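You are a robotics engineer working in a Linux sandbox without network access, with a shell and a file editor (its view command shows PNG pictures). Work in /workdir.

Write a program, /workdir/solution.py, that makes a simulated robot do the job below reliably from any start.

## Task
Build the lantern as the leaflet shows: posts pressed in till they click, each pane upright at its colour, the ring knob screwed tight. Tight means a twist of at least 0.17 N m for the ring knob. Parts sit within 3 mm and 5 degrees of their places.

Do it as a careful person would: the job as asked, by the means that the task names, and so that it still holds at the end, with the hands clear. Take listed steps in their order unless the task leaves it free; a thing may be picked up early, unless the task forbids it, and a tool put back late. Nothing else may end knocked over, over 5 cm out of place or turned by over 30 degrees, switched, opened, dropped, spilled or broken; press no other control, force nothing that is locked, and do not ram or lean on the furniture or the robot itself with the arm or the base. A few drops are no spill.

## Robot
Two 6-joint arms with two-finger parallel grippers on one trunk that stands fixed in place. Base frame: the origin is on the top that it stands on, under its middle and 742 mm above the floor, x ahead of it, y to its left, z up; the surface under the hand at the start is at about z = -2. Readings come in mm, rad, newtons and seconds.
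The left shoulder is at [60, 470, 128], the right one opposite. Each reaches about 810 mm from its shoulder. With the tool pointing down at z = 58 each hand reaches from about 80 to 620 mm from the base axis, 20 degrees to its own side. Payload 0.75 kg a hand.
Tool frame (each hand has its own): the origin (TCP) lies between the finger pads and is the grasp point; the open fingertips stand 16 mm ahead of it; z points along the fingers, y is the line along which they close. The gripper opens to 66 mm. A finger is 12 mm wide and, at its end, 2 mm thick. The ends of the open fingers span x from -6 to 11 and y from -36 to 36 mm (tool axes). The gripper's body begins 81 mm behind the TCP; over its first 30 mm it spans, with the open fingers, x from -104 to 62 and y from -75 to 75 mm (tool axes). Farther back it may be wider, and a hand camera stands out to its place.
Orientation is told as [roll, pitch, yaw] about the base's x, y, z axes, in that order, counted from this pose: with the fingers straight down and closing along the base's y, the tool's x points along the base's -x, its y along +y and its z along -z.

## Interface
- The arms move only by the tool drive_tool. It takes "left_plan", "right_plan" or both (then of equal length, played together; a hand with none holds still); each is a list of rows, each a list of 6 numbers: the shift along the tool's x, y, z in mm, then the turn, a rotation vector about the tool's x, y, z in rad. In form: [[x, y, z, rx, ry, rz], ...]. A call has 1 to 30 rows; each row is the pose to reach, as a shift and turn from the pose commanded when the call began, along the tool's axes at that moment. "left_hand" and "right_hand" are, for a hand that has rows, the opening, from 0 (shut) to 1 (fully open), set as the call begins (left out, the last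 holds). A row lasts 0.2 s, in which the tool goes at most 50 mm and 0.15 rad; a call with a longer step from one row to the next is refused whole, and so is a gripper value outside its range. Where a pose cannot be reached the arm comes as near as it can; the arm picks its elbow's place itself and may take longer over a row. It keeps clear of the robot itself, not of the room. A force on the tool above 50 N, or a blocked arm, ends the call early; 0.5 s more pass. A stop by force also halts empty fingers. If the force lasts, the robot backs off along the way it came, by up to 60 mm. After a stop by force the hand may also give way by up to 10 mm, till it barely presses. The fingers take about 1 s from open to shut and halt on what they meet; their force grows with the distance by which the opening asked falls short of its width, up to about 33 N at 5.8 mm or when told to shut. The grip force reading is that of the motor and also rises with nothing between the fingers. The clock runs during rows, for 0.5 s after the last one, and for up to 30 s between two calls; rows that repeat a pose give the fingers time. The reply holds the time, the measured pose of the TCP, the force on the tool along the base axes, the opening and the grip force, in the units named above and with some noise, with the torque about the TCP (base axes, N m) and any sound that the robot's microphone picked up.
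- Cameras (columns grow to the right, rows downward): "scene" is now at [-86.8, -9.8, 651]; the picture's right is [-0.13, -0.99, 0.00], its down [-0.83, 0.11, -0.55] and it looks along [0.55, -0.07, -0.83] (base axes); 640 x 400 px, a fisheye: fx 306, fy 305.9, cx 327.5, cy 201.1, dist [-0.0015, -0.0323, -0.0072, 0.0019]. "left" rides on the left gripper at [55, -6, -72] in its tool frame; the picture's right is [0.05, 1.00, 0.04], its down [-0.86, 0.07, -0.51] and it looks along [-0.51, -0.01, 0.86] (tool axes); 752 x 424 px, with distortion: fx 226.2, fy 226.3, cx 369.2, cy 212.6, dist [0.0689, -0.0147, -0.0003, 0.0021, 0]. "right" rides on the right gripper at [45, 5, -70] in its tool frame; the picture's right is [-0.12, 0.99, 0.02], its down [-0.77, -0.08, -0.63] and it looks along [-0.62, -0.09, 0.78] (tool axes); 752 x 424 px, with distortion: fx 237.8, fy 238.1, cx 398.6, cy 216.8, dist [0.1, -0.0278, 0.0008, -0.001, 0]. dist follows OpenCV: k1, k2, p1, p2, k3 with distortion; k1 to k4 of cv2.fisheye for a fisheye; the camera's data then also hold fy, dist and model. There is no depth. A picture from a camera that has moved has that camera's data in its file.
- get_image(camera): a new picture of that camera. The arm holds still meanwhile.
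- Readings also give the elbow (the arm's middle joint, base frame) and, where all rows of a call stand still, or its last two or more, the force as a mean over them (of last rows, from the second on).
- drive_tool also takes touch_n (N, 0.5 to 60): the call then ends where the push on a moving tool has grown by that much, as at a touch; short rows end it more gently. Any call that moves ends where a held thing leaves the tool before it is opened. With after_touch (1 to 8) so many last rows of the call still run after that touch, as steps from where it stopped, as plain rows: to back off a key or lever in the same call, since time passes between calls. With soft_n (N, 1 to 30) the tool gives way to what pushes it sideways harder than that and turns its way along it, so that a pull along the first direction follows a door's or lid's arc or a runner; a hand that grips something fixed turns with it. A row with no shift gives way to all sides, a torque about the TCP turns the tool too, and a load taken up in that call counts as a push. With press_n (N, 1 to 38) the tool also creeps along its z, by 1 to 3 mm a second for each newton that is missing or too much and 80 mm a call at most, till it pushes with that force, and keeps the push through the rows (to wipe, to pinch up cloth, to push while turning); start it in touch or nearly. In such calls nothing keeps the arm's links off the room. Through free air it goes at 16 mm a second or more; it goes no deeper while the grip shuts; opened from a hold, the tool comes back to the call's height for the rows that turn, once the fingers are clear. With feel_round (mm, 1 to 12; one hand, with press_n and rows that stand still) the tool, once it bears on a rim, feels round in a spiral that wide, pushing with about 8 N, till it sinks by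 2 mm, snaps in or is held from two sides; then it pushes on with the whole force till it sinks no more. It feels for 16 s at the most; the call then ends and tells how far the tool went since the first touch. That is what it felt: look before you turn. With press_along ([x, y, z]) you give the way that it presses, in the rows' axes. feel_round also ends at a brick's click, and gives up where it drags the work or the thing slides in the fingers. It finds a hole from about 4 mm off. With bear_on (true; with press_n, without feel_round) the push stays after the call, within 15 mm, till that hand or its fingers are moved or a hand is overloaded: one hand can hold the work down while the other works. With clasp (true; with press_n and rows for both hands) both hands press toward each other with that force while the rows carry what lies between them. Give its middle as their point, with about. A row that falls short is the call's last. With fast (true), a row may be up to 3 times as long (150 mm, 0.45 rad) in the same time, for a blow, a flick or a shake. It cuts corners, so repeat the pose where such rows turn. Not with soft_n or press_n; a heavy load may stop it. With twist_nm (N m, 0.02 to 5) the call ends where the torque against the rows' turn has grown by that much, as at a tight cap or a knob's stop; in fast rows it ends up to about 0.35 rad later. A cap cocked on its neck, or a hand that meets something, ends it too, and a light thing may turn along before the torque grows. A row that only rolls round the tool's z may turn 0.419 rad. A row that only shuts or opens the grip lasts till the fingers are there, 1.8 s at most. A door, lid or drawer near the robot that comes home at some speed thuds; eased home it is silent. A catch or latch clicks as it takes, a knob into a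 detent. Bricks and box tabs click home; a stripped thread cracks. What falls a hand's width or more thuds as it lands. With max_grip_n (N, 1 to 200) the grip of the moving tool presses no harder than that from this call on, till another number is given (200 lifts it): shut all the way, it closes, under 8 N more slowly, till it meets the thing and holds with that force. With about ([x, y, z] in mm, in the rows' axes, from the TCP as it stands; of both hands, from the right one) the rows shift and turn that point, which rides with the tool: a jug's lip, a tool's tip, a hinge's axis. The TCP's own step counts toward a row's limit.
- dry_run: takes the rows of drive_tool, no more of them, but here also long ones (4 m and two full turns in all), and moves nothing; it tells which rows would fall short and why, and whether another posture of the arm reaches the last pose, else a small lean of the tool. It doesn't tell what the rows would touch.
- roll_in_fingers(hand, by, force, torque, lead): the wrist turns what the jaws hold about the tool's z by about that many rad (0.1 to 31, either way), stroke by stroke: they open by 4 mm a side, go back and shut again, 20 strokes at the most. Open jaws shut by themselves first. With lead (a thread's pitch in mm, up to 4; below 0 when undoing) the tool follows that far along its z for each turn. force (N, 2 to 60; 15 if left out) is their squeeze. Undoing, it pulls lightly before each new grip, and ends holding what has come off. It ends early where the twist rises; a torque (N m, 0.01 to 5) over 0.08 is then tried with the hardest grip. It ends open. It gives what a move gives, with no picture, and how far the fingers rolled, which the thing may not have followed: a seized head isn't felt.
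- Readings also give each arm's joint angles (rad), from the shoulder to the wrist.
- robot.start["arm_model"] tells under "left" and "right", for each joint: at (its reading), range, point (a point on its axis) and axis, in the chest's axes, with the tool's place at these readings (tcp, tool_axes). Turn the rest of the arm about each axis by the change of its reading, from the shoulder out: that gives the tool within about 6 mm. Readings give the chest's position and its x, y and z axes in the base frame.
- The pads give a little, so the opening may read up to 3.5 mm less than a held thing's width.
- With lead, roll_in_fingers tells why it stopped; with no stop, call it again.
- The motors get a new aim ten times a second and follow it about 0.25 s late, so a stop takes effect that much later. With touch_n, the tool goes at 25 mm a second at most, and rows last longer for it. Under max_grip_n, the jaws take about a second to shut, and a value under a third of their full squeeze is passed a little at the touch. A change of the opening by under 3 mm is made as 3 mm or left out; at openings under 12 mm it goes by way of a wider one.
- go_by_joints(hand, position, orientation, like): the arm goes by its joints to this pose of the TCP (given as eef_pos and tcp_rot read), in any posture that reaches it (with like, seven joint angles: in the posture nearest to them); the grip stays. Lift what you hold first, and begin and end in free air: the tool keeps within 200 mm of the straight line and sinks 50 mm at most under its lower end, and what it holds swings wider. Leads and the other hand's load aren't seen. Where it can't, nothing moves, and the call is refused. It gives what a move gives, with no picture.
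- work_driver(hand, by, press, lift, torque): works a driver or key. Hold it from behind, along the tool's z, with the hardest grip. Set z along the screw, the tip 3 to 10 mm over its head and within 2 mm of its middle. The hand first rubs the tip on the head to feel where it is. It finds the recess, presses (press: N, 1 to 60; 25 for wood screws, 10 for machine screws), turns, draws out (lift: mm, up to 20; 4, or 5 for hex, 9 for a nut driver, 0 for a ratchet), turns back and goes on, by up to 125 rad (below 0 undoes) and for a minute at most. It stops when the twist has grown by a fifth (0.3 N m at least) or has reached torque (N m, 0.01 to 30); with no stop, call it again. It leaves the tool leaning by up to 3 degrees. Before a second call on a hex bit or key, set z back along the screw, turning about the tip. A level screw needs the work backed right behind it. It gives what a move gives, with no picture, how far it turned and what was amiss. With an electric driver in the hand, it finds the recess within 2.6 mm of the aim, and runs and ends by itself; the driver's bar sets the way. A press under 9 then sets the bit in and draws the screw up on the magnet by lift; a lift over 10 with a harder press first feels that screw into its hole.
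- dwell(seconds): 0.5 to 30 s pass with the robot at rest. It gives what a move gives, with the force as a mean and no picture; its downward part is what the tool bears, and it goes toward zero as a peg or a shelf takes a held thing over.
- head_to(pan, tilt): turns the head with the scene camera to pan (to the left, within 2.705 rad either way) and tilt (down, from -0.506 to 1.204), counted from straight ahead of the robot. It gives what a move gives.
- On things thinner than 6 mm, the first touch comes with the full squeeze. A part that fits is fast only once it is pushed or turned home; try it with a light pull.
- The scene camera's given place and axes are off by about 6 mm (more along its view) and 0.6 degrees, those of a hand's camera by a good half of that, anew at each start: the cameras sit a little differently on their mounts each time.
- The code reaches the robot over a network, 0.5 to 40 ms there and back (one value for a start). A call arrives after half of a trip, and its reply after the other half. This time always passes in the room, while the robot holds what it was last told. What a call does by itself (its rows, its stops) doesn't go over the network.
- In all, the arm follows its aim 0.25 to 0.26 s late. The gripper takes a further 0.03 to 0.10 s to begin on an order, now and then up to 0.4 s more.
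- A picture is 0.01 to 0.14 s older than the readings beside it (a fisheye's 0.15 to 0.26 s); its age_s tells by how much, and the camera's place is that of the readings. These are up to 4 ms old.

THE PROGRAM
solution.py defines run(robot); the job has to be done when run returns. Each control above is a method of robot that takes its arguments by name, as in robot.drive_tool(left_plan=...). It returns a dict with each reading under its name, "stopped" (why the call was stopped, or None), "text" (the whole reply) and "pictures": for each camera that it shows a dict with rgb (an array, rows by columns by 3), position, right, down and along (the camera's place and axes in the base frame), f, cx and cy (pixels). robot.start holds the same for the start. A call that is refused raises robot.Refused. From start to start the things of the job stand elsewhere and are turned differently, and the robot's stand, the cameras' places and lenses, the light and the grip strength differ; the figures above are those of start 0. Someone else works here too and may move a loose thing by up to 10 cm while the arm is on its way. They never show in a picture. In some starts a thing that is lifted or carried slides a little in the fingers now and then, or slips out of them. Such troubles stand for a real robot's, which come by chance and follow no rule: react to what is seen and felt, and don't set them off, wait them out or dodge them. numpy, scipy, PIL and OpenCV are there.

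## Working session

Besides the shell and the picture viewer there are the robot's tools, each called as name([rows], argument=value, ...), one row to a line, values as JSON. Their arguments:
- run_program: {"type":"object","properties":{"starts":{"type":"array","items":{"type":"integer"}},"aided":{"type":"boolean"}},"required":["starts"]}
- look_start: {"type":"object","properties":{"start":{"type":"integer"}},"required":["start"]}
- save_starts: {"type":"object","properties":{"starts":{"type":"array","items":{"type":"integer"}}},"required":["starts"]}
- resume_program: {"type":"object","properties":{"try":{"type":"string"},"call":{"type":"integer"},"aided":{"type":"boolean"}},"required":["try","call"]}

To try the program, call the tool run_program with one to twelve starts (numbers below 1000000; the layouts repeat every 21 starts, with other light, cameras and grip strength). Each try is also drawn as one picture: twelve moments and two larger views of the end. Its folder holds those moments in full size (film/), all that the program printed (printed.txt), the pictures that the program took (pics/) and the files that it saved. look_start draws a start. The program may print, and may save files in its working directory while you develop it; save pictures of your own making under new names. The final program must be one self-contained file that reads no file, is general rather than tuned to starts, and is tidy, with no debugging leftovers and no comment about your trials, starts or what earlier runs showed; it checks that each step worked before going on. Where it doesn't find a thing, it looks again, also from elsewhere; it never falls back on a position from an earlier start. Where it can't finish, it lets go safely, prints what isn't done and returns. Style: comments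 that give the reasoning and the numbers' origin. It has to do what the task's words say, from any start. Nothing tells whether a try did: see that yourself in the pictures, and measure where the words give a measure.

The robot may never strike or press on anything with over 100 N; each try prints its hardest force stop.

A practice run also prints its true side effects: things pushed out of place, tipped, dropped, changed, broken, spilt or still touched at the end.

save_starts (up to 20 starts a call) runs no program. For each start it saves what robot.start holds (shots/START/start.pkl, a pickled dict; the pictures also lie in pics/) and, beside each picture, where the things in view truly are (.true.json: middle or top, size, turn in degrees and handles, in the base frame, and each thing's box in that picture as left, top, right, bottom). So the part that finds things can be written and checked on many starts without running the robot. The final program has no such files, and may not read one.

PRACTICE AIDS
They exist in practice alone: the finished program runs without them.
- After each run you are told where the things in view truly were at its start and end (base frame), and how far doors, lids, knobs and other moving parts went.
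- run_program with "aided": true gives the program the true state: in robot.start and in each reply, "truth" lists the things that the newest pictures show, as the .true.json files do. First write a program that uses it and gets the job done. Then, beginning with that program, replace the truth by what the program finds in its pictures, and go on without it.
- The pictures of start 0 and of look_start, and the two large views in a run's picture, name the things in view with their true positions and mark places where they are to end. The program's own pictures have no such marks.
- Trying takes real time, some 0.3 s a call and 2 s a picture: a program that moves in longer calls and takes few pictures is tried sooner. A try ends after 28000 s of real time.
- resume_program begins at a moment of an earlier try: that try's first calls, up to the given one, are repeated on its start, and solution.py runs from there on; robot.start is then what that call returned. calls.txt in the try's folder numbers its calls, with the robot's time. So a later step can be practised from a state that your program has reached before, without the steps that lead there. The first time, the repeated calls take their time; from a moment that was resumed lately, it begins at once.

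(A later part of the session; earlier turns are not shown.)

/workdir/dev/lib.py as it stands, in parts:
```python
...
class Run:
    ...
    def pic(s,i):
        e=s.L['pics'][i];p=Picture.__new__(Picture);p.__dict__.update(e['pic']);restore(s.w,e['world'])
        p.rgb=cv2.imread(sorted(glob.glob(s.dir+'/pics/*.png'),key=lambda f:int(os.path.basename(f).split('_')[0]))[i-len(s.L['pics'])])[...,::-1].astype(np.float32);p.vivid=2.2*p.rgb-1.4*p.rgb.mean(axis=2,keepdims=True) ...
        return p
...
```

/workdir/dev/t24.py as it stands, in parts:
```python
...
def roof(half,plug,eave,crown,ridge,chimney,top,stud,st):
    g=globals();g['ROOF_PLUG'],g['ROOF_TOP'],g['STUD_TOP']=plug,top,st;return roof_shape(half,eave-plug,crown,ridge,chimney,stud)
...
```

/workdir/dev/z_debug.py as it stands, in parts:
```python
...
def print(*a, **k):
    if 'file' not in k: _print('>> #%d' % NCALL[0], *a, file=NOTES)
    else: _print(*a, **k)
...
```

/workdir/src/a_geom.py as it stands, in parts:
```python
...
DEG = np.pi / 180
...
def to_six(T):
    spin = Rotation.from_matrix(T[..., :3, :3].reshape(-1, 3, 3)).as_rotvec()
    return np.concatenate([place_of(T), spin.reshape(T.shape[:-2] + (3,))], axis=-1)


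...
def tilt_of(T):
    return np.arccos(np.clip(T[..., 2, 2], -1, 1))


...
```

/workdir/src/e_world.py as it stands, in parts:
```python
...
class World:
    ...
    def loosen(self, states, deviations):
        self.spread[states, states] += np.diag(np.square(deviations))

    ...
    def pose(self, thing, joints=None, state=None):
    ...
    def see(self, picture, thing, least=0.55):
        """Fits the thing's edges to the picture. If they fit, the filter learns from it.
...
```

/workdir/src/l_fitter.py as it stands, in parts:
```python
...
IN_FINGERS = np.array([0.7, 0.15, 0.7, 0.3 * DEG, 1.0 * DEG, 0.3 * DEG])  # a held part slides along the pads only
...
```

View /workdir/v/a.png

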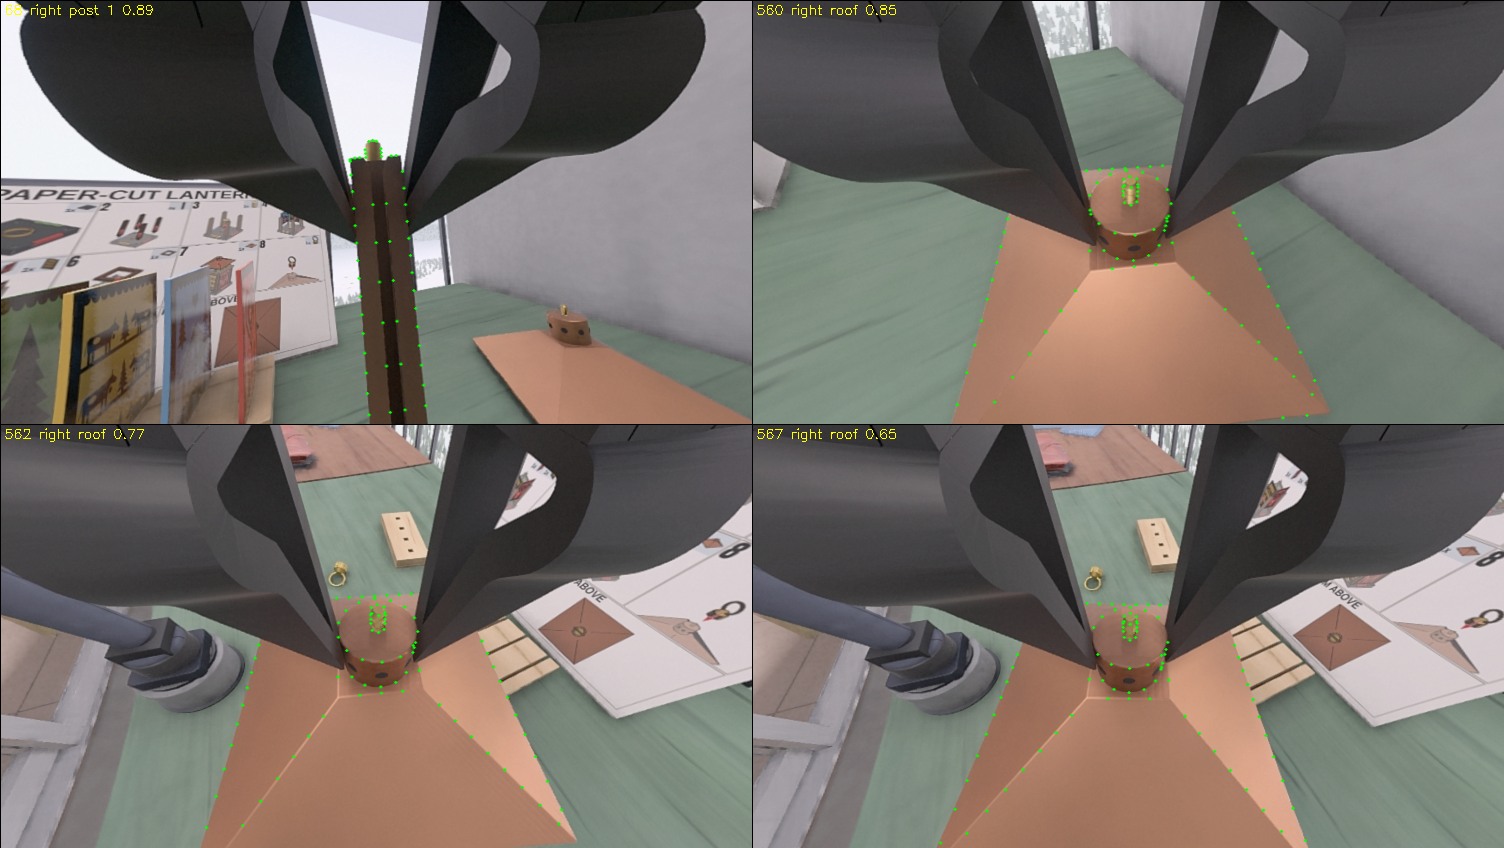

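```bash
cd /workdir; cat src/f_find.py; cat > dev/n.sh <<'E'
#!/bin/bash
# n.sh RUN from to [width]: the notes between two calls
awk -v a=$2 -v b=$3 '{n=$1; if ($1==">>") n=$2; if (n !~ /^#/) next; sub(/#/,"",n); if (n+0>=a && n+0<=b) print}' /workdir/runs/$1/notes.txt | grep -v 'glance\|TROUBLE' | sed 's/  */ /g' | cut -c1-${4:-150}
E
chmod +x dev/n.sh; dev/n.sh 021_start46 225 255; echo; dev/n.sh 021_start48 345 392
```

```text
# ----------------------------------------------------------------------------
# Finding a thing anywhere on the table, by its colours and then its edges
# ----------------------------------------------------------------------------

# Each material's redness, yellowness and brightness as logarithms of ratios, less the table's.
# Taken against the table they hardly change with the light or the camera.
TINTS = {"table": (0, 0, 0), "slate": (0.15, -0.09, -0.08), "wood": (0.44, 0.32, 0.03),
         "shaded wood": (0.46, 0.44, -0.6), "pine": (0.34, 0.3, 0.22), "copper": (0.51, 0.4, 0.1),
         "brass": (0.31, 0.58, 0.12), "wax": (0.22, 0.22, 0.68), "paper": (0.2, -0.01, 0.5),
         "red": (0.92, 0.5, 0.13), "green": (-0.12, 0.21, 0.32), "blue": (-0.14, -0.42, 0.45),
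         "yellow": (0.34, 0.79, 0.42)}
TABLE_AREA = (-260, 660), (-760, 600)  # all that the arms can reach


def log_colours(rgb):
    red, green, blue = np.moveaxis(np.log(rgb + 12), -1, 0)
    return vector(red - green, (red + green) / 2 - blue, (red + green + blue) / 3)


def hue_votes(rgb):
    """How many of the pixels have the hue of each of the four colours; the base's slate is grey."""
    chroma = log_colours(rgb)[:, :2]
    hues = unit([np.subtract(TINTS[colour], TINTS["slate"])[:2] for colour in COLOURS])
    return np.sum((unit(chroma) @ hues.T > np.cos(20 * DEG)) & (norm(chroma) > 0.2)[:, None], axis=0)


def tints(world, picture):
    """The picture's colours in the terms of TINTS."""
    image = log_colours(cv2.GaussianBlur(picture.rgb, (0, 0), 0.7))
    ground = vector(*combinations(np.arange(-50, 500, 15), np.arange(-500, 500, 15)), world.table)
    in_camera = apply(inv(world.camera(picture)), ground)
    seen = picture.shows(in_camera) & ~world.hidden(picture, ground)
    values = sample(image, picture.project(in_camera[seen])[None])[0] if seen.any() else image.reshape(-1, 3)
    return image - np.median(values[values[:, 0] <= np.percentile(values[:, 0], 75)], axis=0)


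def likeness(values, material):
    """From 0 to 1, how like the material the colours are. Strong colours vary more than pale ones."""
    tint = np.array(TINTS[material])
    width = np.array([0.07, 0.09, 0.4]) + np.array([0.09, 0.12, 0]) * norm(tint[:2])
    return np.exp(-0.5 * np.sum(((values - tint) / width) ** 2, axis=-1)).astype(np.float32)


def table_end(world, picture):
    """The leaflet's frame, slid to the right as far as the table's colour goes. The leaflet stands square to the table."""
    reach = apply(inv(world.leaflet.seat), STAND_SHAPE.corners)[:, 0].max() + np.arange(0, 300, 5)
    ground = apply(world.pose(world.leaflet), vector(*combinations(reach, np.arange(-450, 150, 15)), 0))
    in_camera = apply(inv(world.camera(picture)), ground)
    like = likeness(sample(tints(world, picture), picture.project(in_camera)[None])[0] * [1, 1, 0.5], "table")
    votes = np.where(picture.shows(in_camera) & ~world.hidden(picture, ground), like - 0.3, 0.02)
    return world.leaflet.seat @ shift(reach[np.argmax(np.cumsum(votes.reshape(len(reach), -1).sum(axis=1)))])


def merged(parts):
    """One shape to search for, out of (shape, pose) pairs."""
    whole = Shape()
    for shape, T in parts:
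        sharp = shape.radii == 0
        whole.edge(apply(T, shape.points[sharp]), shape.ways[sharp] @ T[:3, :3].T)
        for radius in set(shape.radii[shape.radii > 0]):
            whole.edge(apply(T, shape.points[shape.radii == radius]), shape.ways[shape.radii == radius] @ T[:3, :3].T, radius)
        for material, points in shape.spots.items():
            whole.spot(material, apply(T, points))
    return whole


def unexplained(world, picture):
    """A mask that is zero where known things show."""
    mask = np.ones(picture.rgb.shape[:2], np.float32)
    for thing in world.known():
        corners = apply(inv(world.camera(picture)) @ world.pose(thing), thing.shape.corners * world.scale)
        if thing.scaled and np.all(corners[:, 2] > 10):
            cv2.fillConvexPoly(mask, cv2.convexHull(picture.project(corners).round().astype(np.int32)), 0)
    return mask


def likely_seats(world, picture, shape, scale, period):
    """Where on the table the shape may stand: (colour score, edge score, pose), the likeliest first.

    It looks the same after a turn by the period. With no period, its y axis points away from the robot.
    """
    image, mask = tints(world, picture), unexplained(world, picture)
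    maps = {material: likeness(image, material) * mask for material in shape.spots}
    to_camera = inv(world.camera(picture)) @ shift(z=world.table)
    chosen = RANDOM.permutation(len(shape.points))[:200]

    def colour_score(seats, blur):
        T = to_camera @ standing(seats[:, 0], seats[:, 1], 0, seats[:, 2])
        means = [sample(cv2.GaussianBlur(maps[material], (0, 0), blur), picture.project(apply(T, points * scale))).mean(axis=1)
                 for material, points in shape.spots.items()]
        return np.exp(np.mean(np.log(np.array(means) + 0.01), axis=0))  # all its colours have to be there

    def edge_score(seats, blur):
        T = to_camera @ standing(seats[:, 0], seats[:, 1], 0, seats[:, 2])
        points = shape.outline(place_of(inv(T[0])) / scale)[chosen] * scale
        pixels = picture.project(apply(T, points))
        along = unit(picture.project(apply(T, points + shape.ways[chosen])) - pixels)
        return -np.mean(np.sum(sample(picture.grain(blur), pixels) * doubled(along), axis=2), axis=1)

    extent = norm(shape.points[:, :2]).max()
    step = 12 if extent > 60 else 7
    ground = vector(*combinations(np.arange(*TABLE_AREA[0], step), np.arange(*TABLE_AREA[1], step)), 0)
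    ground = ground[picture.shows(apply(to_camera, ground))]
    if not len(ground):
        return []
    blur = float(np.clip(0.3 * step * picture.focal[0] / np.median(norm(apply(to_camera, ground))), 1, 6))
    if period is None:
        period, ground[:, 2] = 1.6, np.arctan2(-ground[:, 0], ground[:, 1]) - 0.8
    layers = [ground + [0, 0, yaw] for yaw in np.arange(0, period, 2 * step / extent)]
    seats, scores = np.vstack(layers), np.concatenate([colour_score(layer, blur) for layer in layers])
    seats, scores = seats[np.argsort(-scores)[:8000]], np.sort(scores)[::-1][:8000]
    scores *= np.concatenate([edge_score(seats[i:i + 1000], 3) for i in range(0, len(seats), 1000)])
    found = []
    for _ in range(16):
        seat = seats[np.argmax(scores)]
        near = (norm(seats[:, :2] - seat[:2]) < 1.8 * step) & (abs(wrap(seats[:, 2] - seat[2], period)) < 3 * step / extent)
        scores[near] = -1
        for share, blur in ((1, 2.5), (0.7, 2), (0.5, 1.5), (0.3, 1.5), (0.2, 1), (0.1, 1)):
            tries = np.vstack([seat, seat + RANDOM.normal(size=(60, 3)) * share * step * np.array([0.6, 0.6, 1 / extent])])
            colour, edge = colour_score(tries, 0.6 * blur), edge_score(tries, blur)
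            best = np.argmax(colour * edge)
            seat = tries[best]
        found.append((colour[best], edge[best], standing(seat[0], seat[1], 0, seat[2])))
    return sorted(found, key=lambda entry: -entry[0] * entry[1])


 #226 line up [ 0.28 0.07 -0.9 ]
 #226 MARK lined post 4 t=431 cpu=52
 #229 dipped [ 0. -0. 9.99] 14.3 [-1.8 14.4 -3.8]
 #230 down [-0.14 0.66 1.56] [ 1.82 -15.11 3.83]
 #231 drive_tool heard: snap
 #231 push 20 [[-0.04 -3.12 -0.13]] [-0.37 6.75 15.03] snap
 #233 seen [ 0.04 -0.07 -0.1 ] in hand [ 0.77 0.14 -1.11 0.11 0.22 0.15]
 #238 final True [ 0.07 -0.08 0.18 -0.08 0.01 -0.12]
 #238 MARK done post 4 t=443 cpu=52
>> #242 moving the candle to a handier place
 #242 pick candle left 10.0
 #245 miss candle pic 95 left m0.03 n65 s0
 #245 miss candle pic 95 left m0.03 n65 s0
 #245 miss candle pic 95 left m0.00 n65 s21
>> #245 trying again: the candle is not where it was
 #247 miss candle pic 96 scene m0.27 n67 s14
>> #247 looking for the candle
 #248 spotted candle [311.98 45.09 -2.83] 0.89 0.99
 #248 pick candle right 6.6
 #254 settled 0 0.74
 #255 gripped candle 39.7 40.940178731280795 33.1 [-2.21 -3.92 -0.02]

 #345 line up [-0.94 0.62 0.66 -0.94 0.64 0.97]
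 #346 settled 1 0.53
 #348 line up [-0.1 0.08 0.52 -0.1 0.09 0.55]
 #348 MARK lined blue pane t=624 cpu=116
 #351 dipped [ 0.46 -0.42 150.41 0.46 -0.33 150.59] 151.3 [3.9 9.1 9.1]
 #354 line up [ 0.63 -0.29 4.25 0.63 -0.29 3.77]
 #357 settled 3 0.40
 #359 line up [ 0.6 -0.4 0.52 0.61 -0.16 -0.11]
 #359 MARK lined blue pane t=630 cpu=117
 #362 dipped [ -0.29 -0.47 150.3 -0.29 0.01 151.21] 151.3 [4.2 9.3 8.1]
 #365 line up [0.16 0.05 3.47 0.16 0.17 3.21]
 #369 settled 4 0.32
 #371 line up [-0.54 1.68 -0.5 -0.54 2.14 -0.02]
 #377 settled 6 1.40
 #379 line up [-0.41 -0.95 -0.29 -0.41 -1.37 -0.17]
 #380 settled 1 0.48
 #382 line up [-0.08 0.22 -0.07 -0.07 0.24 0.37]
 #382 MARK lined blue pane t=644 cpu=120
 #385 dipped [ -1.04 0.01 150.36 -1.03 0.2 151.19] 151.3 [ 5.5 10.3 8.4]
>> #386 trying again: the blue pane does not go in
```

```bash
cd /workdir; dev/n.sh 021_start48 318 344; echo; dev/n.sh 021_start48 387 430; grep -n "def post_shape" -A32 src/c_shapes.py; grep -n "def pane_shape" -A16 src/c_shapes.py; sed -n 1,22p src/c_shapes.py
```

```text
 #319 line up [ 0.24 -0.32 3.96 0.24 -0.52 3.75]
 #325 settled 6 1.20
 #327 line up [ 1.06 -0.03 0.25 1.06 0.59 -0.2 ]
 #329 settled 2 0.51
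 #331 line up [-0.19 -0.02 -0.06 -0.19 0.24 -0.31]
 #331 MARK lined blue pane t=614 cpu=113
 #334 dipped [ 0.25 -0.24 150.3 0.25 -0.01 150.74] 151.3 [4.8 9.3 8.5]
 #337 line up [0.17 0.26 3.08 0.17 0.28 3.39]
 #343 settled 6 1.55

 #395 miss post 1 pic 157 left m0.49 n124 s6
 #395 line up [-2.24 1.26 10.65 -2.24 1.45 11.49]
 #397 settled 2 0.52
 #399 miss post 1 pic 159 left m0.41 n121 s6
 #399 line up [ 0.28 -0.31 -0.03 0.28 0.28 0.73]
 #399 MARK lined blue pane t=666 cpu=123
 #402 miss post 1 pic 161 left m0.36 n120 s6
 #402 dipped [ 0.17 -0.14 147.76 0.17 0.84 148.52] 151.1 [ 4.7 10. 8.3]
 #405 down [-0.65 0.36 0.73 -0.65 -0.1 0.67] [-0.41 -0.07 6.05]
 #407 seen [0.32 0.64 1.58 0.32 0.1 1.18] in hand [ 0.4 -0.11 -1.07 -0.2 0.73 -0.26]
 #412 miss blue pane pic 165 left m0.50 n34 s0
 #412 final True [-0. 0.01 -0.08 -0.06 0.03 0.06]
 #412 MARK done blue pane t=686 cpu=125
 #415 pick green pane right 9.5
 #423 settled 1 0.74
 #424 gripped green pane 3.1 4.029006604611582 32.9 [-1.45 -0.8 1.01]
 #426 in hand [ 0.59 0.05 -1.13 -0.76 0.4 0.02]
124:def post_shape(half=10.0, core=5.0, groove=2.6, mouth=4.3, lead=4.0, chamfer=1.5, pin=3.4):
125-    shape, top = Shape(), POST_HEIGHT
126-    for T in turn(z=QUARTERS):
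127-        shape.line(*apply(T, [[half, half, 0], [half, half, top]]), 22)
128-        shape.line(*apply(T, [[core, core, chamfer - TENON], [core, core, 0]]), 4)
129-        shape.line(*apply(T, [[core, -core, chamfer - TENON], [core, core, chamfer - TENON]]), 3)
130-        for side in (-1, 1):
131-            shape.line(*apply(T, [[half, side * groove, 0], [half, side * groove, top - lead]]), 9)
132-            shape.line(*apply(T, [[half, side * groove, 0], [half, side * half, 0]]), 2)
133-            shape.line(*apply(T, [[half, side * mouth, top], [half, side * half, top]]), 2)
134-    shape.line([0, 0, top], [0, 0, top + PIN - chamfer], 4, pin)
135-    shape.circle(shift(z=top + PIN), pin - chamfer, 6)
136-    shape.solid(box(half, half, 0, top))
137-    shape.solid(box(core, core, chamfer - TENON, 0), oblong(core - chamfer, core - chamfer, -TENON))
138-    shape.solid(disc(pin, top, 8), disc(pin, top + PIN - chamfer, 8), disc(pin - chamfer, top + PIN, 8))
139-    shape.spot("shaded wood", vector(0, 0, np.linspace(20, 135, 4)))
140-    return shape
141-
142-
143-def pane_shape(half=2.0):
144-    shape = Shape()
145-    shape.block(PANE_HALF, half, 0, PANE_HEIGHT, 2, 18, 18)
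146-    shape.solid(box(PANE_HALF, half, 0, PANE_HEIGHT))
147-    return shape
148-
149-
150-def frame_shape(half=75.0, inner=50.4, hole=4.1):
151-    shape = Shape()
152-    shape.block(half, half, 0, FRAME_HEIGHT, 12, 12, 2)
153-    shape.block(inner, inner, 0, FRAME_HEIGHT, 8, 8, 0)
154-    for T in turn(z=QUARTERS):
155-        for z in (0, FRAME_HEIGHT):
156-            shape.circle(T @ shift(POST_PITCH, POST_PITCH, z), hole, 6)
143:def pane_shape(half=2.0):
144-    shape = Shape()
145-    shape.block(PANE_HALF, half, 0, PANE_HEIGHT, 2, 18, 18)
146-    shape.solid(box(PANE_HALF, half, 0, PANE_HEIGHT))
147-    return shape
148-
149-
150-def frame_shape(half=75.0, inner=50.4, hole=4.1):
151-    shape = Shape()
152-    shape.block(half, half, 0, FRAME_HEIGHT, 12, 12, 2)
153-    shape.block(inner, inner, 0, FRAME_HEIGHT, 8, 8, 0)
154-    for T in turn(z=QUARTERS):
155-        for z in (0, FRAME_HEIGHT):
156-            shape.circle(T @ shift(POST_PITCH, POST_PITCH, z), hole, 6)
157-        shape.solid(apply(T @ shift((half + inner) / 2), box((half - inner) / 2, half, 0, FRAME_HEIGHT)))
158-        shape.spot("wood", apply(T, vector(63, [-40, -14, 14, 40], FRAME_HEIGHT)))
159-        shape.spot("table", apply(T, [[25, 25, 0], [96, 0, 0]]))
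# ----------------------------------------------------------------------------
# Shapes, measured in close pictures of the kit at the size whose base is 156 mm wide.
# All parts of a kit share one scale, which is found anew each time.
# ----------------------------------------------------------------------------


class Shape:
    """Points on edges (to fit to pictures), convex solids (that hide and collide) and coloured spots.

    An edge point with a radius lies on the axis of something round and stands for its outline,
    the sign telling on which side.
    """

    def __init__(self):
        self.points, self.ways, self.radii = np.zeros((0, 3)), np.zeros((0, 3)), np.zeros(0)
        self.solids, self.corners, self.spots = [], np.zeros((0, 3)), {}

    def edge(self, points, ways, radius=0.0):
        for r in {radius, -radius}:
            self.points = np.vstack([self.points, points])
            self.ways = np.vstack([self.ways, np.broadcast_to(unit(ways), points.shape)])
            self.radii = np.r_[self.radii, np.full(len(points), r)]
```

```bash
cd /workdir/dev; python show.py 021_start48 384 385 -384 -385
```

```text
(no output)
```

View /workdir/v/a.png

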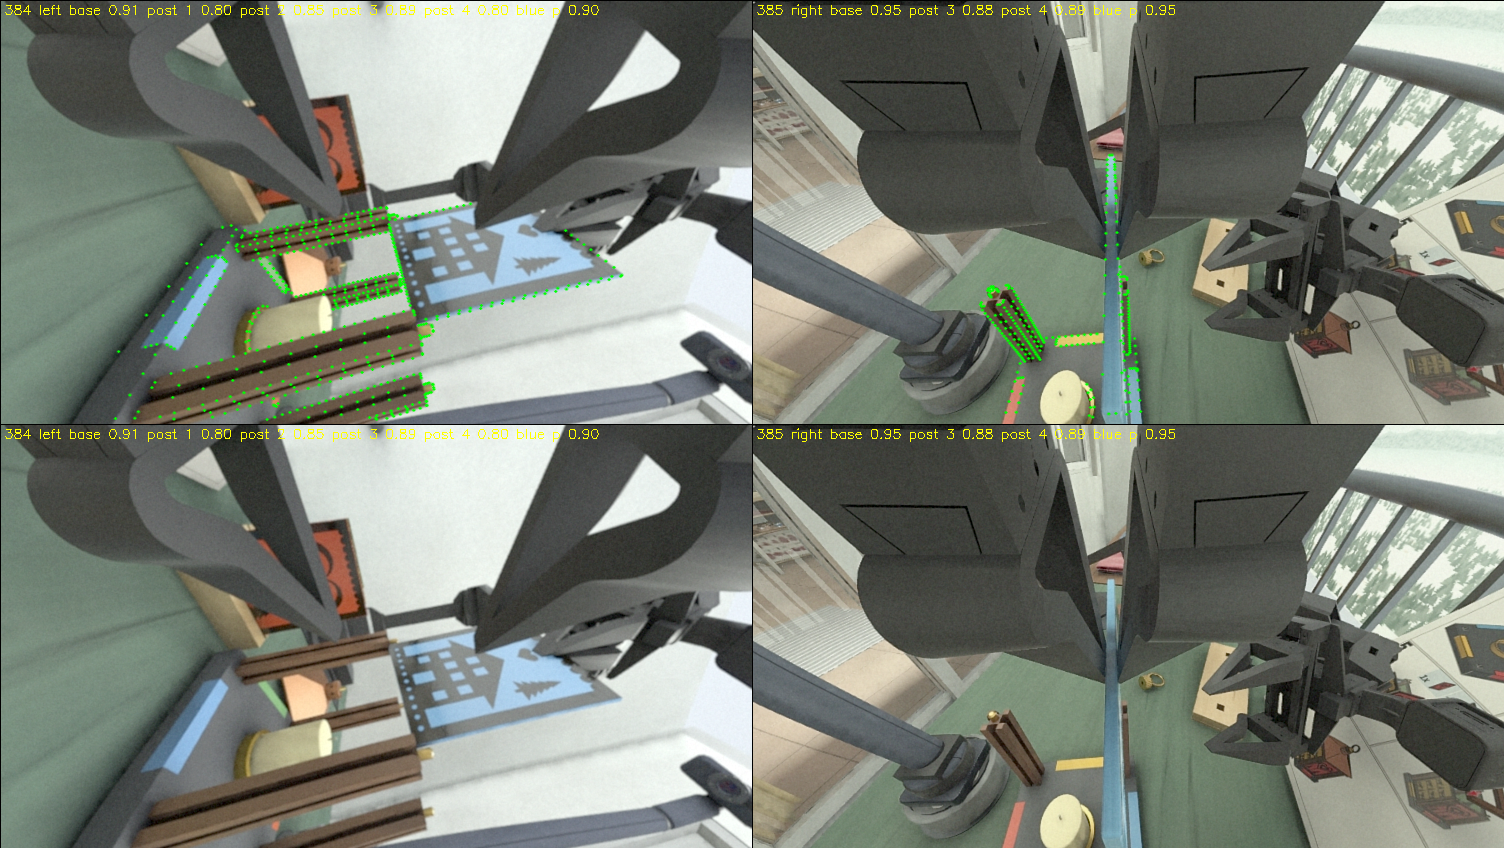

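```bash
cd /workdir/dev; cat > t29.py <<'E'
from lib import *
r=Run('021_start42');w=r.w;j=r.j
for i,e in enumerate(r.L['pics']):
    if 558<e['call']<=600 and e['pic']['camera']=='right':
        p=r.pic(i);w.loosen(j.roof.states,4*IN_FINGERS);ok=w.see(p,j.roof)
        c=r.L['calls'][e['call']-1][2]
        print(e['call'],ok,'%.2f'%j.roof.match,w.state[j.roof.states]*[1,1,1,57,57,57],c['right_opening'],c['right_grip_force'],'tilt %.0f'%(tilt_of(w.pose(j.roof))/DEG))
print(to_six(j.roof.lie)*[1,1,1,57,57,57])
E
python t29.py; grep -n "def roof_shape" -A26 ../src/c_shapes.py; sed -n 23,75p ../src/c_shapes.py; sed -n 76,122p ../src/c_shapes.py | grep -v "^$" | head -50
```

```text
171:def roof_shape(half=80.0, eaves=3.0, crown=20.0, ridge=45.3, chimney=17.0, stud=2.9, plug=50.0):
172-    shape = Shape()
173-    foot, head = oblong(half, half, ROOF_PLUG + eaves), oblong(crown, crown, ridge)
174-    shape.loop(oblong(half, half, ROOF_PLUG), 14)
175-    shape.loop(foot, 14)
176-    shape.loop(head, 3)
177-    for a, b in zip(foot, head):
178-        shape.line(a, b, 8)
179-    shape.solid(oblong(half, half, ROOF_PLUG), foot, head)
180-    shape.drum(chimney, ridge, ROOF_TOP, 14, 5)
181-    shape.drum(stud, ROOF_TOP, STUD_TOP, 6, 3)
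182-    shape.block(plug, plug, 0, ROOF_PLUG, 6, 6, 2)
183-    shape.solid(box(plug, plug, 0, ROOF_PLUG))
184-    shape.spot("copper", np.vstack([oblong(68, 68, 18), disc(68, 18, 4), disc(40, 38, 8)]))
185-    shape.spot("table", disc(104, 0, 4))
186-    return shape
187-
188-
189-def knob_shape(neck=7.0, ring_middle=35.2, ring=16.8, wire=2.4):
190-    shape, ring_pose = Shape(), shift(z=ring_middle) @ turn(x=np.pi / 2)
191-    shape.drum(NUT_RADIUS, 0, NUT_HEIGHT, 20, 6)
192-    shape.solid(disc(NUT_RADIUS - 1, NUT_HEIGHT), disc(neck, NECK_TOP))
193-    shape.circle(shift(z=NECK_TOP), neck, 8)
194-    shape.circle(ring_pose, ring, 22, wire)
195-    for T in ring_pose @ turn(z=np.arange(6) * np.pi / 3) @ shift(0.94 * ring):  # six bars within the wire
196-        shape.solid(apply(T, box(1, ring / 2, -1, 1)))
197-    shape.spot("brass", np.vstack([disc(7, 7, 5), apply(ring_pose, disc(ring, 0, 6))]))

    def line(self, a, b, count, radius=0.0):
        self.edge(np.linspace(a, b, count + 2)[1:-1], np.subtract(b, a), radius)

    def loop(self, corners, *counts):
        for i, corner in enumerate(corners):
            self.line(corners[i - 1], corner, counts[i % len(counts)])

    def circle(self, T, size, count, radius=0.0):
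        rim = disc(size, 0, count)
        self.edge(apply(T, rim), np.cross(UP, rim) @ T[:3, :3].T, radius)

    def solid(self, *corners):
        corners = np.vstack(corners)
        self.solids.append(np.unique(ConvexHull(corners).equations.round(5), axis=0))
        self.corners = np.vstack([self.corners, corners])

    def block(self, half_x, half_y, low, high, along_y, along_x, along_z):
        bottom, top = oblong(half_x, half_y, low), oblong(half_x, half_y, high)
        self.loop(bottom, along_y, along_x)
        self.loop(top, along_y, along_x)
        for a, b in zip(bottom, top):
            self.line(a, b, along_z)

    def drum(self, radius, low, high, around, along):
        self.circle(shift(z=low), radius, around)
        self.circle(shift(z=high), radius, around)
        self.line([0, 0, low], [0, 0, high], along, radius)
        self.solid(disc(radius, low), disc(radius, high))

    def spot(self, colour, points):
        self.spots[colour] = np.vstack([self.spots.get(colour, np.zeros((0, 3))), points])

    def outline(self, eye):
        """The edge points, those of round bodies moved out to where the eye's rays graze them."""
        to_eye = eye - self.points
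        to_eye -= self.ways * np.sum(to_eye * self.ways, axis=1, keepdims=True)
        share = np.minimum(abs(self.radii) / np.maximum(norm(to_eye), 1e-6), 1)[:, None]
        toward, radii = unit(to_eye), self.radii[:, None]
        return self.points + abs(radii) * share * toward + radii * np.sqrt(1 - share ** 2) * np.cross(self.ways, toward)

    def hides(self, points, eye, margin):
        """Whether a solid, grown by the margin, lies between each point and the eye."""
        hidden = False
        for planes in self.solids:
            outside = points @ planes[:, :3].T + planes[:, 3] - margin
            rate = (eye - points) @ planes[:, :3].T + 1e-9
            crossing = -outside / rate
            enters = np.where(rate < 0, crossing, 0).max(axis=-1)
            hidden = hidden | (enters < np.where(rate > 0, crossing, 1).min(axis=-1))
        return hidden

    def distance(self, points):
        """How far outside the shape each point lies, at the least."""
        return np.min([(points @ planes[:, :3].T + planes[:, 3]).max(axis=-1) for planes in self.solids], axis=0)
def oblong(half_x, half_y, z):
    return vector(half_x * np.array([1, -1, -1, 1]), half_y * np.array([1, 1, -1, -1]), z)
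def disc(radius, z, count=16):
    angles = np.arange(count) * 2 * np.pi / count
    return vector(radius * np.cos(angles), radius * np.sin(angles), z)
def box(half_x, half_y, low, high):
    return np.vstack([oblong(half_x, half_y, low), oblong(half_x, half_y, high)])
COLOURS = ("red", "green", "blue", "yellow")  # of the base's sides, anticlockwise from its x axis
BASE_TOP, POST_PITCH, RING_RADIUS, RING_HEIGHT = 24.0, 60.0, 25.0, 10.0
TENON, POST_HEIGHT, PIN = 14.0, 150.0, 10.0
PANE_HALF, PANE_HEIGHT = 54.4, 148.0
FRAME_HEIGHT = 14.0
CANDLE_RADIUS, CANDLE_HEIGHT = 20.0, 70.0
ROOF_PLUG, ROOF_TOP, STUD_TOP = 7.0, 69.3, 80.0
NUT_RADIUS, NUT_HEIGHT, NECK_TOP = 13.7, 13.2, 21.0
def base_shape(half=78.0, strip=35.0, strip_from=66.0, strip_drop=11.7, socket=5.3, bore=21.0):
    shape, top = Shape(), BASE_TOP
    shape.loop(oblong(half, half, top), 16)
    shape.loop(oblong(half, half, 0), 6)
    shape.solid(box(half, half, 0, top))
    for T, colour in zip(turn(z=QUARTERS), COLOURS):
        shape.line(*apply(T, [[half, half, 0], [half, half, top]]), 2)
        shape.line(*apply(T, [[strip_from, -strip, top + 0.3], [strip_from, strip, top + 0.3]]), 8)
        shape.line(*apply(T, [[half + 0.3, -strip, top - strip_drop], [half + 0.3, strip, top - strip_drop]]), 6)
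        for y in (-strip, strip):
            shape.line(*apply(T, [[strip_from, y, top + 0.3], [half, y, top + 0.3]]), 3)
            shape.line(*apply(T, [[half + 0.3, y, top], [half + 0.3, y, top - strip_drop]]), 3)
        shape.loop(apply(T @ shift(POST_PITCH, POST_PITCH), oblong(socket, socket, top)), 3)
        shape.spot(colour, apply(T, vector(72, [-22, 0, 22], top)))
        shape.spot("slate", apply(T, [[48, 0, top], [42, 42, top]]))
    shape.circle(shift(z=top + RING_HEIGHT), RING_RADIUS, 20)
    shape.circle(shift(z=top + RING_HEIGHT), bore, 20)
    shape.solid(disc(RING_RADIUS, top), disc(RING_RADIUS, top + RING_HEIGHT))
    return shapeTraceback (most recent call last):
  File "/workdir/dev/t29.py", line 7, in <module>
    print(e['call'],ok,'%.2f'%j.roof.match,w.state[j.roof.states]*[1,1,1,57,57,57],c['right_opening'],c['right_grip_force'],'tilt %.0f'%(tilt_of(w.pose(j.roof))/DEG))
                                                                                   ~^^^^^^^^^^^^^^^^^
KeyError: 'right_opening'
```

```bash
cd /workdir/dev; sed -i "s/c=r.L\['calls'\]\[e\['call'\]-1\]\[2\]/c=[x[2] for x in r.L['calls'][:e['call']] if 'right_opening' in x[2]][-1]/" t29.py; python t29.py
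```

```text
560 True 0.85 [-0.27 -0.05  0.14 -0.11 -0.1   0.08] 30.1 33.3 tilt 0
562 True 0.77 [-0.24 -0.02  2.44  0.04  0.76  0.92] 30.1 33.2 tilt 1
563 True 0.77 [0.15 0.01 2.48 0.01 0.63 0.65] 30.1 33.2 tilt 1
567 False 0.50 [-0.22  0.01  2.4   0.05  0.75  0.9 ] 30.1 33.3 tilt 0
568 True 0.80 [-0.22  0.01  7.25  0.07  2.74  7.5 ] 30.1 33.3 tilt 2
581 True 0.81 [ 0.05 -0.09  7.15 -0.13  2.65  7.31] 30.1 33.4 tilt 3
585 True 0.79 [-0.15  0.02  7.19  0.06  2.68  7.46] 30.1 32.6 tilt 2
589 True 0.84 [ 0.1  -0.02 13.67  0.14  2.13  8.67] 29.9 32.6 tilt 2
593 True 0.81 [ 0.31  0.04 13.66  0.15  2.12  8.64] 29.9 33.0 tilt 2
597 True 0.84 [ 0.29 -0.12 13.76 -0.08  2.02  8.4 ] 29.9 32.5 tilt 2
[ -0.    -0.    66.67   0.   179.07   0.  ]
```

```bash
cd /workdir; for s in 42 46 48; do echo == $s; grep -E "gripped|in hand" runs/021_start$s/notes.txt | sed 's/seen.*in hand/seen/; s/  */ /g' | awk '/gripped/{printf "\n%s %s %s", $1,$3,$4; next}{$1="";printf "%s", $0}' | cut -c1-170; done
```

```text
== 42

#63 post 1 in hand [-1.58 0.04 -0.76 -0.08 0.2 0.24]
#103 post 1 in hand [-0.9 -0.06 -0.11 -0.27 0.16 0.09] seen [-1.45 -0.02 -1.57 -0.57 -0.55 -0.61]
#138 post 2 in hand [ 0.66 0.08 -0.61 0.26 0.06 0.24] seen [ 1.65 0.14 -1.05 -0.52 0.33 -0.08]
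#182 post 3 in hand [-0.96 -0.07 0.59 -0.7 -0.05 0.5 ] seen [-2.02 0.02 1.55 -0.57 4.3 0.31]
#235 post 4 in hand [ 0.4 0.06 -0.81 0.33 0.2 0.19] seen [ 0.8 0.15 -1.93 0.52 0.06 -0.25]
#274 candle 35.2 in hand [-0.09 0.01 -0.07 -0.18 0.16 0. ]
#297 candle 35.4 in hand [ 0.21 -0.01 -0.8 -0.03 0.05 0. ] seen [ 0.21 -0.05 -0.83 0.15 -0.38 0.01]
#334 blue pane in hand [-0.35 -0.05 -1.33 0.04 -0.43 -0.02] seen [-0.28 -0.05 -2.39 0.02 0.16 -0.14]
#376 green pane in hand [ 1.46 -0. 1.68 -0.2 0.3 0.11] seen [ 1.31 -0.06 1.64 0.09 0.66 0.26]
#427 red pane in hand [ 0.04 -0.04 -0.19 -0.09 -0.63 0.04] seen [ 0.14 -0.09 -0.81 -0.02 -0.76 -0.03]
#479 yellow pane in hand [-0.27 -0.08 0.52 0.2 -0.41 0.03] seen [-0.14 -0.04 0.14 -0.03 0.17 0.01]
#514 top frame in hand [ 1.37 0.09 -0.06 0.57 -6.78 -0.62] seen [ 1.37 0.11 0.05 0.64 -6.89 -0.69]
#558 roof 30.1 in hand [-0.27 -0.04 0.12 -0.1 -0.09 0.08]
== 46

#60 base 51.1
#75 post 1 in hand [-0.07 -0. 0.07 -0.21 0.11 -0.17] seen [ 0.07 0.03 -0.27 -0.32 0.07 -0.43]
#113 post 2 in hand [ 0.17 -0.04 -0.94 -0.03 0.29 -0. ] seen [ 1.38 -0.01 -3.06 -0.48 -0.29 0.08]
#151 post 3 in hand [-1.17 -0.01 -1.96 -0.11 -0.27 0.2 ] seen [-0.76 -0.01 -2.8 0.09 -0.58 0.17]
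#198 post 4 in hand [ 0.62 0.08 -0.3 0.85 0.14 -0.04] seen [ 0.77 0.14 -1.11 0.11 0.22 0.15]
#255 candle 39.7 in hand [ 0.51 0.03 -0.88 0.1 0.05 -0. ] seen [ 0.59 0.06 -1.29 0.05 0.1 -0. ]
#296 blue pane in hand [-0.01 -0.16 0.28 0.88 -0.74 -0.19] seen [ 1.36 -0.02 -1.3 -0. 0.15 0.11]
#336 green pane in hand [-0.71 -0.02 0.76 0.25 -0.46 0.22] seen [-0.74 0.03 0.56 0.29 -0.49 0.06]
#381 red pane in hand [-0.11 -0.01 -0.07 -0.02 0.04 -0.07] seen [ 0.08 0. -0.92 -0.02 0.49 -0.07]
#431 yellow pane in hand [-0.34 0.04 -1.27 0.03 -0.53 -0.05] seen [-0.27 -0.02 -1.65 0.03 0.53 0.17]
#468 top frame in hand [-0.17 0.11 -1.31 0.09 0.8 -0.27] seen [ 0.07 -0.03 -1.52 -0.06 -0.43 -0.12]
#567 roof 34.1 in hand [-0.21 -0.05 0.57 -0.11 -0.2 -0.12]
== 48

#62 candle 39.1 in hand [ 0.43 -0.03 -2.49 -0.37 0.23 0. ]
#85 base 50.3
#104 post 1 in hand [-1.37 -0.14 0.8 -0.54 2.89 0.78] seen [-1.32 -0.13 -1.36 -1.35 1.63 0.15]
#139 post 2 in hand [ 0.02 0.05 0.78 0.59 0.67 -0.19] seen [ 0.43 0.12 0.06 0.74 0.65 -0.23]
#176 post 3 in hand [ 0.36 0. -1.33 0.15 0.03 0.26] seen [ 1.2 0.01 -2.35 -0. -0.25 0.19]
#219 post 4 in hand [ 0.68 -0.01 -0.61 0.01 0.17 0.1 ] seen [ 1.44 0.01 -1.77 0.14 0.26 -0.39]
#259 candle 38.8 in hand [-0.82 0.04 -0.36 0.09 0.21 -0. ] seen [-0.75 -0. -0.4 0.02 -0.23 0. ]
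#300 blue pane in hand [-0.01 0.15 0.5 -1.16 0.43 0.4 ] seen [ 0.4 -0.11 -1.07 -0.2 0.73 -0.26]
#424 green pane in hand [ 0.59 0.05 -1.13 -0.76 0.4 0.02] seen [ 0.53 -0.08 -0.89 0.06 0.79 0.19]
#481 red pane in hand [-0.1 0.09 0.59 -0.99 0.01 0.22] seen [ 0.48 -0.06 -0.3 -0.04 0.96 0.13]
#548 yellow pane in hand [ 0.55 -0. 0.64 0.17 -0.45 0.12]
```

```bash
cd /workdir/dev; sed "s/021_start42/021_start46/; s/558<e\['call'\]<=600/567<e['call']<=700/; s/=='right':/==r.L['pics'][r.bycall(569)]['pic']['camera']:/" t29.py > /tmp/t.py; PYTHONPATH=. python /tmp/t.py | cut -c1-90 | awk 'NR%3==1' | head; cd ..; dev/n.sh 021_start46 468 556 | grep -v "settled\|MARK" | cut -c1-120 | awk 'NR<12 || /dipped|seen|>>/'
```

```text
 #468 gripped top frame 24.8 25.1510490296813 33.4 [ 0.61 -2.93 6.55]
 #470 in hand [-0.17 0.11 -1.31 0.09 0.8 -0.27]
 #477 line up [ 3.61 -2.72 8.68 3.62 -1.52 8.09 2.43 -1.51 7.05 2.42 -2.71 7.65]
 #485 line up [ 1.35 -0.31 -0.21 1.35 0.17 -0.55 0.87 0.17 -0.35 0.87 -0.31 -0.02]
 #493 line up [ 0.66 0.57 -0.61 0.66 0.67 -1.11 0.56 0.67 -0.79 0.56 0.57 -0.3 ]
 #498 line up [-0.27 0.11 0.69 -0.27 0.18 0.52 -0.35 0.18 0.85 -0.35 0.11 1.01]
 #501 dipped [-0.33 0.49 11.97 -0.33 0.27 11.3 -0.1 0.27 10.39 -0.1 0.49 11.07] 10.2 [ 5.1 -18.3 7.4]
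 #504 line up [-0.83 -0.03 4.06 -0.83 -0.23 4.02 -0.64 -0.22 3.53 -0.64 -0.03 3.57]
 #512 line up [-0.27 -0.1 -0.61 -0.27 -0.19 -0.8 -0.19 -0.19 -0.6 -0.19 -0.1 -0.4 ]
 #515 dipped [ 1.02 -0.51 9.85 1.03 -0.01 8.09 0.53 -0.01 8. 0.52 -0.51 9.76] 10.2 [ 4.8 -19.5 6.7]
 #518 line up [-0.47 -0.43 4.85 -0.47 -0.12 4.86 -0.78 -0.12 4.13 -0.78 -0.42 4.12]
 #525 dipped [ 0.74 -0.2 9.52 0.75 -0.06 8.39 0.6 -0.06 8.5 0.6 -0.2 9.62] 10.2 [ 4.5 -18.8 6.3]
 #547 dipped [ 0.33 -0.41 8.03 0.34 -0.18 7.33 0.11 -0.18 7.64 0.11 -0.41 8.33] 10.2 [ 3.8 -17.8 5.2]
 #550 seen [ 0.01 0.45 2.19 0.01 0.49 1.75 -0.02 0.49 0.93 -0.02 0.46 1.37] in hand [ 0.07 -0.03 -1.52 -0.06 -0.43 -0.12Traceback (most recent call last):
  File "/tmp/t.py", line 1, in <module>
    from lib import *
  File "/workdir/dev/lib.py", line 3, in <module>
    for f in sorted(glob.glob('/workdir/src/[a-y]_*.py')): exec(compile(open(f).read(),f,'exec'))
                                                           ~~~~^^^^^^^^^^^^^^^^^^^^^^^^^^^^^^^^^^
  File "/workdir/src/a_geom.py", line 4, in <module>
    import cv2
ModuleNotFoundError: No module named 'cv2'
```

```bash
cd /workdir/dev; cp /tmp/t.py t30.py; python t30.py | cut -c1-90 | awk 'NR%3==1' | head -8; cat ../src/k_reach.py
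```

```text
569 True 0.80 [-0.22 -0.08  0.6  -0.12 -0.2  -0.12] 34.1 33.4 tilt 0
576 True 0.78 [-0.28 -0.03  0.49 -0.13 -0.18 -0.41] 34.1 32.9 tilt 0
594 True 0.79 [-0.24  0.05  0.52 -0.05 -0.03 -0.18] 34.1 33.0 tilt 0
606 True 0.75 [-0.19 -0.08  0.62 -0.16 -0.05 -0.32] 34.1 32.5 tilt 0
616 True 0.82 [-0.23 -0.06  0.58 -0.11 -0.11 -0.24] 34.1 33.2 tilt 0
642 True 0.86 [ 0.65 -0.19 -0.42 -0.15 -0.14  0.05] 53.0 0.0 tilt 0
654 True 1.00 [ 1.06 -0.02  1.1   0.04  0.63 -0.07] 53.0 0.1 tilt 1
680 True 0.87 [ 1.07 -0.37 -1.28 -0.27 -0.26 -0.21] 53.0 0.0 tilt 0
# ----------------------------------------------------------------------------
# Which hand takes what and how, and where the lantern has to stand for that
# ----------------------------------------------------------------------------

LIFT = 40.0  # enough to draw a post or a pane out of its holder, or the fingers off the knob's ring
EXTRA_MOVE = 0.7  # what it costs a plan to move a thing once more, against the awkwardness of its steps
STROKE = np.pi / 2  # to screw, the wrist rolls from minus this to plus this: the ring looks the same at both ends


def ease(space, q):
    """How well an arm can pass through four postures, from a grip upward: from 0 (barely) to 10.

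    Joints far from their ends count, and room round the hand.
    """
    zero = space.world.state[ARM[space.hand]][ZERO]
    score = np.minimum(70 * np.minimum(leeway(q), leeway(q - zero)).min(axis=-1), 10)
    usable = score > 0
    # At the grip itself the fingertips may be all but on the table.
    gaps = space.clearance(q[usable].reshape(-1, 6)).reshape(-1, 4)
    score[usable] = np.minimum(score[usable], 2 * np.where(gaps[:, 0] > 0, gaps[:, 1:].min(axis=1) - 2, gaps[:, 0]))
    return score


def awkwardness(score):
    """What a step of this ease costs a plan: nothing from 5 up, and more than all else if it cannot be done."""
    return max(5 - score, 0) ** 2 / 4 if score > 0 else 30


def way_out(space, tool):
    """A pose clear of the work from which the hand can go to the tool pose in a line, and back."""
    ways = unit(np.linspace(-tool[:3, 2], UP, 3))
    lines = pose(np.eye(3), ways[:, None] * np.linspace(10, 60, 6)[:, None]) @ tool
    room = np.minimum(space.room(lines), 25)
    best = np.argmax(np.minimum.accumulate(room, axis=1).sum(axis=1) + 0.5 * room[:, -1])
    return lines[best, max(np.sum(room[best] > -99) - 1, 0)]


class Move:
    """The best hand and grip to take a part from where it is to one of several goals.

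    here and there hold the ease by hand, goal, spin and grip. At the goal, the part ends turned by spin.
    """

    def __init__(self, kind, scale, here, there):
        scores = np.minimum(here.max(axis=2, keepdims=True), there) + 0.01 * np.minimum(there, 10) - 0.1
        hand, self.goal, last, grip = np.unravel_index(scores.argmax(), scores.shape)
        first = here[hand, 0, :, grip].argmax()
        self.score, self.hand, self.grip = scores.max(), list(SIDE)[hand], kind.tools(scale)[first, grip]
        self.spin = kind.spins[last] @ inv(kind.spins[first])


class Planner(Scout):
    def steps(self):
        """The parts in the leaflet's order, which has the blue and green panes before the red and yellow ones."""
        return self.posts + [self.candle] + sorted(self.panes, key=lambda pane: pane.name) + [self.frame, self.roof, self.knob]

    def wide(self, part):
        return min(part.kind.width * self.world.scale + part.kind.spare, FULL_OPENING)

    def eases(self, part, poses, rise, gone=()):
        """How well the part can be held at each pose and on its way up, by hand, pose, spin and grip."""
        tools = poses[:, None, None] @ part.kind.tools(self.world.scale)
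        way = shift(z=np.array([0, 8, rise / 2, rise])) @ tools[..., None, :, :]
        spaces = [Space(self.world, hand, self.wide(part), [part, *gone], loaded=False, alone=True) for hand in SIDE]
        uprightness = 1 - 0.3 * tilt_of(tools @ FINGERS_DOWN)
        return np.array([ease(space, inverse(space.hand, way)) for space in spaces]) * uprightness

    def taking(self, part):
        return self.eases(part, self.world.pose(part)[None], LIFT)

    def fitting(self, part):
        return self.eases(part, self.world.on(part.bed, part.home @ part.kind.fits), part.kind.rise * self.world.scale)

    def move(self, part, there):
        return Move(part.kind, self.world.scale, self.taking(part), there)

    def on_ring(self, knob):
        """The tool's pose for screwing: the fingertips meet inside the ring, 3 mm above its lowest part."""
        return knob @ shift(z=NECK_TOP * self.world.scale + 3 + FINGERTIP) @ FINGERS_DOWN

    def screwing(self):
        """The ease of screwing the knob down, and the hand that has it."""
        world, options = self.world, []
        way = shift(z=np.linspace(0, LIFT, 4)) @ self.on_ring(world.on(self.roof, self.knob.home))
        for hand, side in SIDE.items():
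            q = np.repeat(inverse(hand, way)[None], 8, axis=0)
            q[..., 5] = side * np.linspace(-STROKE, STROKE + 0.6, 8)[:, None]
            options.append((ease(Space(world, hand, FULL_OPENING, [self.knob], loaded=False, alone=True), q).min(), hand))
        return max(options)

    def share_out_sockets(self):
        """Gives each post its socket, the farthest first, so that the arm never reaches over a post."""
        world = self.world
        shoulder = min(SHOULDER.values(), key=lambda T: gap(T, world.pose(self.post_holder))[0])
        for post, seat in zip(self.posts, sorted(POST_SEATS, key=lambda seat: -gap(shoulder, world.on(self.base, seat))[0])):
            post.home = seat

    def gaps_round(self, part, seats):
        """For the robot's stand (None) and each thing on the table, its gap to the part at each of the seats."""
        world = self.world
        balls = carried(shift(z=world.table) @ seats @ sized(part.kind.lies[0], world.scale), shape_balls(part.shape, world.scale))
        gaps = {thing: shape_gap(balls, thing.shape, world.pose(thing), world.size(thing))
                for thing in world.known() if thing is not part and thing.parent is None}
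        return {None: shape_gap(balls, STAND_SHAPE, np.eye(4), 1.0), **gaps}

    def step_ease(self, count, seat, gone):
        """The ease of the step that follows so many others, if the base stood at the seat and some parts were gone."""
        world, steps = self.world, self.steps()
        with world.supposing():
            world.put(self.base, None, seat, np.zeros(6))
            self.share_out_sockets()
            for part in gone:
                part.known = False
            for part in steps[:count]:
                world.put(part, part.bed, part.home, np.zeros(6))
            if count == len(steps):
                return self.screwing()[0]
            part = steps[count]
            there = self.fitting(part)
            if part.kind in (POST, PANE):
                return self.move(part, there).score
            # The other parts can be set down on the way, to change hands or grip.
            return min(there.max(), self.taking(part).max() if part.known else 10)

    def building_site(self):
        """The path along which to slide the base so that all steps are within easy reach, and the parts in its way.

        The path is None if the base had best stay. Sites are tried from near to far, each only till
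        it is worse than the best so far. The step that ruled out one site is tried first on the next.
        """
        world, now = self.world, self.world.pose(self.base)
        x, y, yaw = combinations(np.arange(-260, 261, 20), np.arange(-260, 261, 20), np.array([0, -12, 12, -24, 24]) * DEG)
        costs = np.hypot(x, y) / 150 + abs(yaw) + EXTRA_MOVE * ((x != 0) | (y != 0) | (yaw != 0))
        best, least, counts, here = None, np.inf, list(range(len(self.steps()) + 1)), self.taking(self.base)
        shares = np.linspace(0, 1, 9)[1:]
        for i in np.argsort(costs):
            if costs[i] >= least:
                break
            path = standing(now[0, 3] + shares * x[i], now[1, 3] + shares * y[i], 0, yaw_of(now) + shares * yaw[i])
            in_way = [thing for thing, gaps in self.gaps_round(self.base, path).items() if costs[i] and np.any(gaps < 4 + 10 * shares)]
            cost = costs[i] + sum(EXTRA_MOVE if thing and thing.kind else np.inf for thing in in_way)
            for count in list(counts):
                if cost < least:
                    cost += awkwardness(self.step_ease(count, path[-1], in_way))
                    counts.insert(0, counts.pop(counts.index(count)))
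            if costs[i] and cost < least:
                there = self.eases(self.base, shift(z=world.table) @ path[3::4], LIFT, in_way).min(axis=1, keepdims=True)
                cost += awkwardness(Move(BASE, world.scale, here, there).score)
            if cost < least:
                best, least = (path if costs[i] else None, in_way), cost
        note('site', least, place_of(now), None if best[0] is None else place_of(best[0][-1]), [t.name for t in best[1]])
        return best

    def stopover(self, part, path=None):
        """A free seat on the table to which the part can be taken, and from there into the lantern.

        Returns the ease of it all, the first move and the seat. The base's path, if it has one ahead, stays free.
        """
        world, here, count = self.world, self.taking(part), 1500
        # The table, 1260 by 740 mm, reaches at least 120 mm beyond this patch.
        seats = world.table_end @ standing(RANDOM.uniform(-1080, -200, count), RANDOM.uniform(-390, -60, count), 0,
                                           RANDOM.uniform(-np.pi, np.pi, count))
        poses = shift(z=world.table) @ seats @ sized(part.kind.lies[0], world.scale)
        gaps = list(self.gaps_round(part, seats).values())
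        for seat in () if path is None else path:
            gaps.append(shape_gap(carried(poses, shape_balls(part.shape, world.scale)), BASE.shape, shift(z=world.table) @ seat, world.scale))
        # Small parts would fit into the top frame, where the fingers have no room.
        gaps.append(gap(poses, world.pose(self.frame))[0] - 60 + 200 * (part is self.frame))
        room, best = np.minimum(np.min(gaps, axis=0), 70), (0, None, None)
        for i in np.argsort(0.05 * norm(place_of(seats) - [250, 0, 0]) - room)[:60]:
            first = Move(part.kind, world.scale, here, self.eases(part, poses[i:i + 1], LIFT))
            if room[i] < 15 or first.score <= best[0]:
                continue
            with world.supposing():
                if path is not None:
                    world.put(self.base, None, path[-1], np.zeros(6))
                    for earlier in self.steps()[:self.steps().index(part)]:
                        world.put(earlier, earlier.bed, earlier.home, np.zeros(6))
                world.put(part, None, seats[i], np.zeros(6), part.kind.lies[0])
                score = min(first.score, max(self.move(part, self.fitting(part)).score, 0.1))
            if score > best[0]:
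                best = score, first, seats[i]
            if score > 5:
                break
        return best
```

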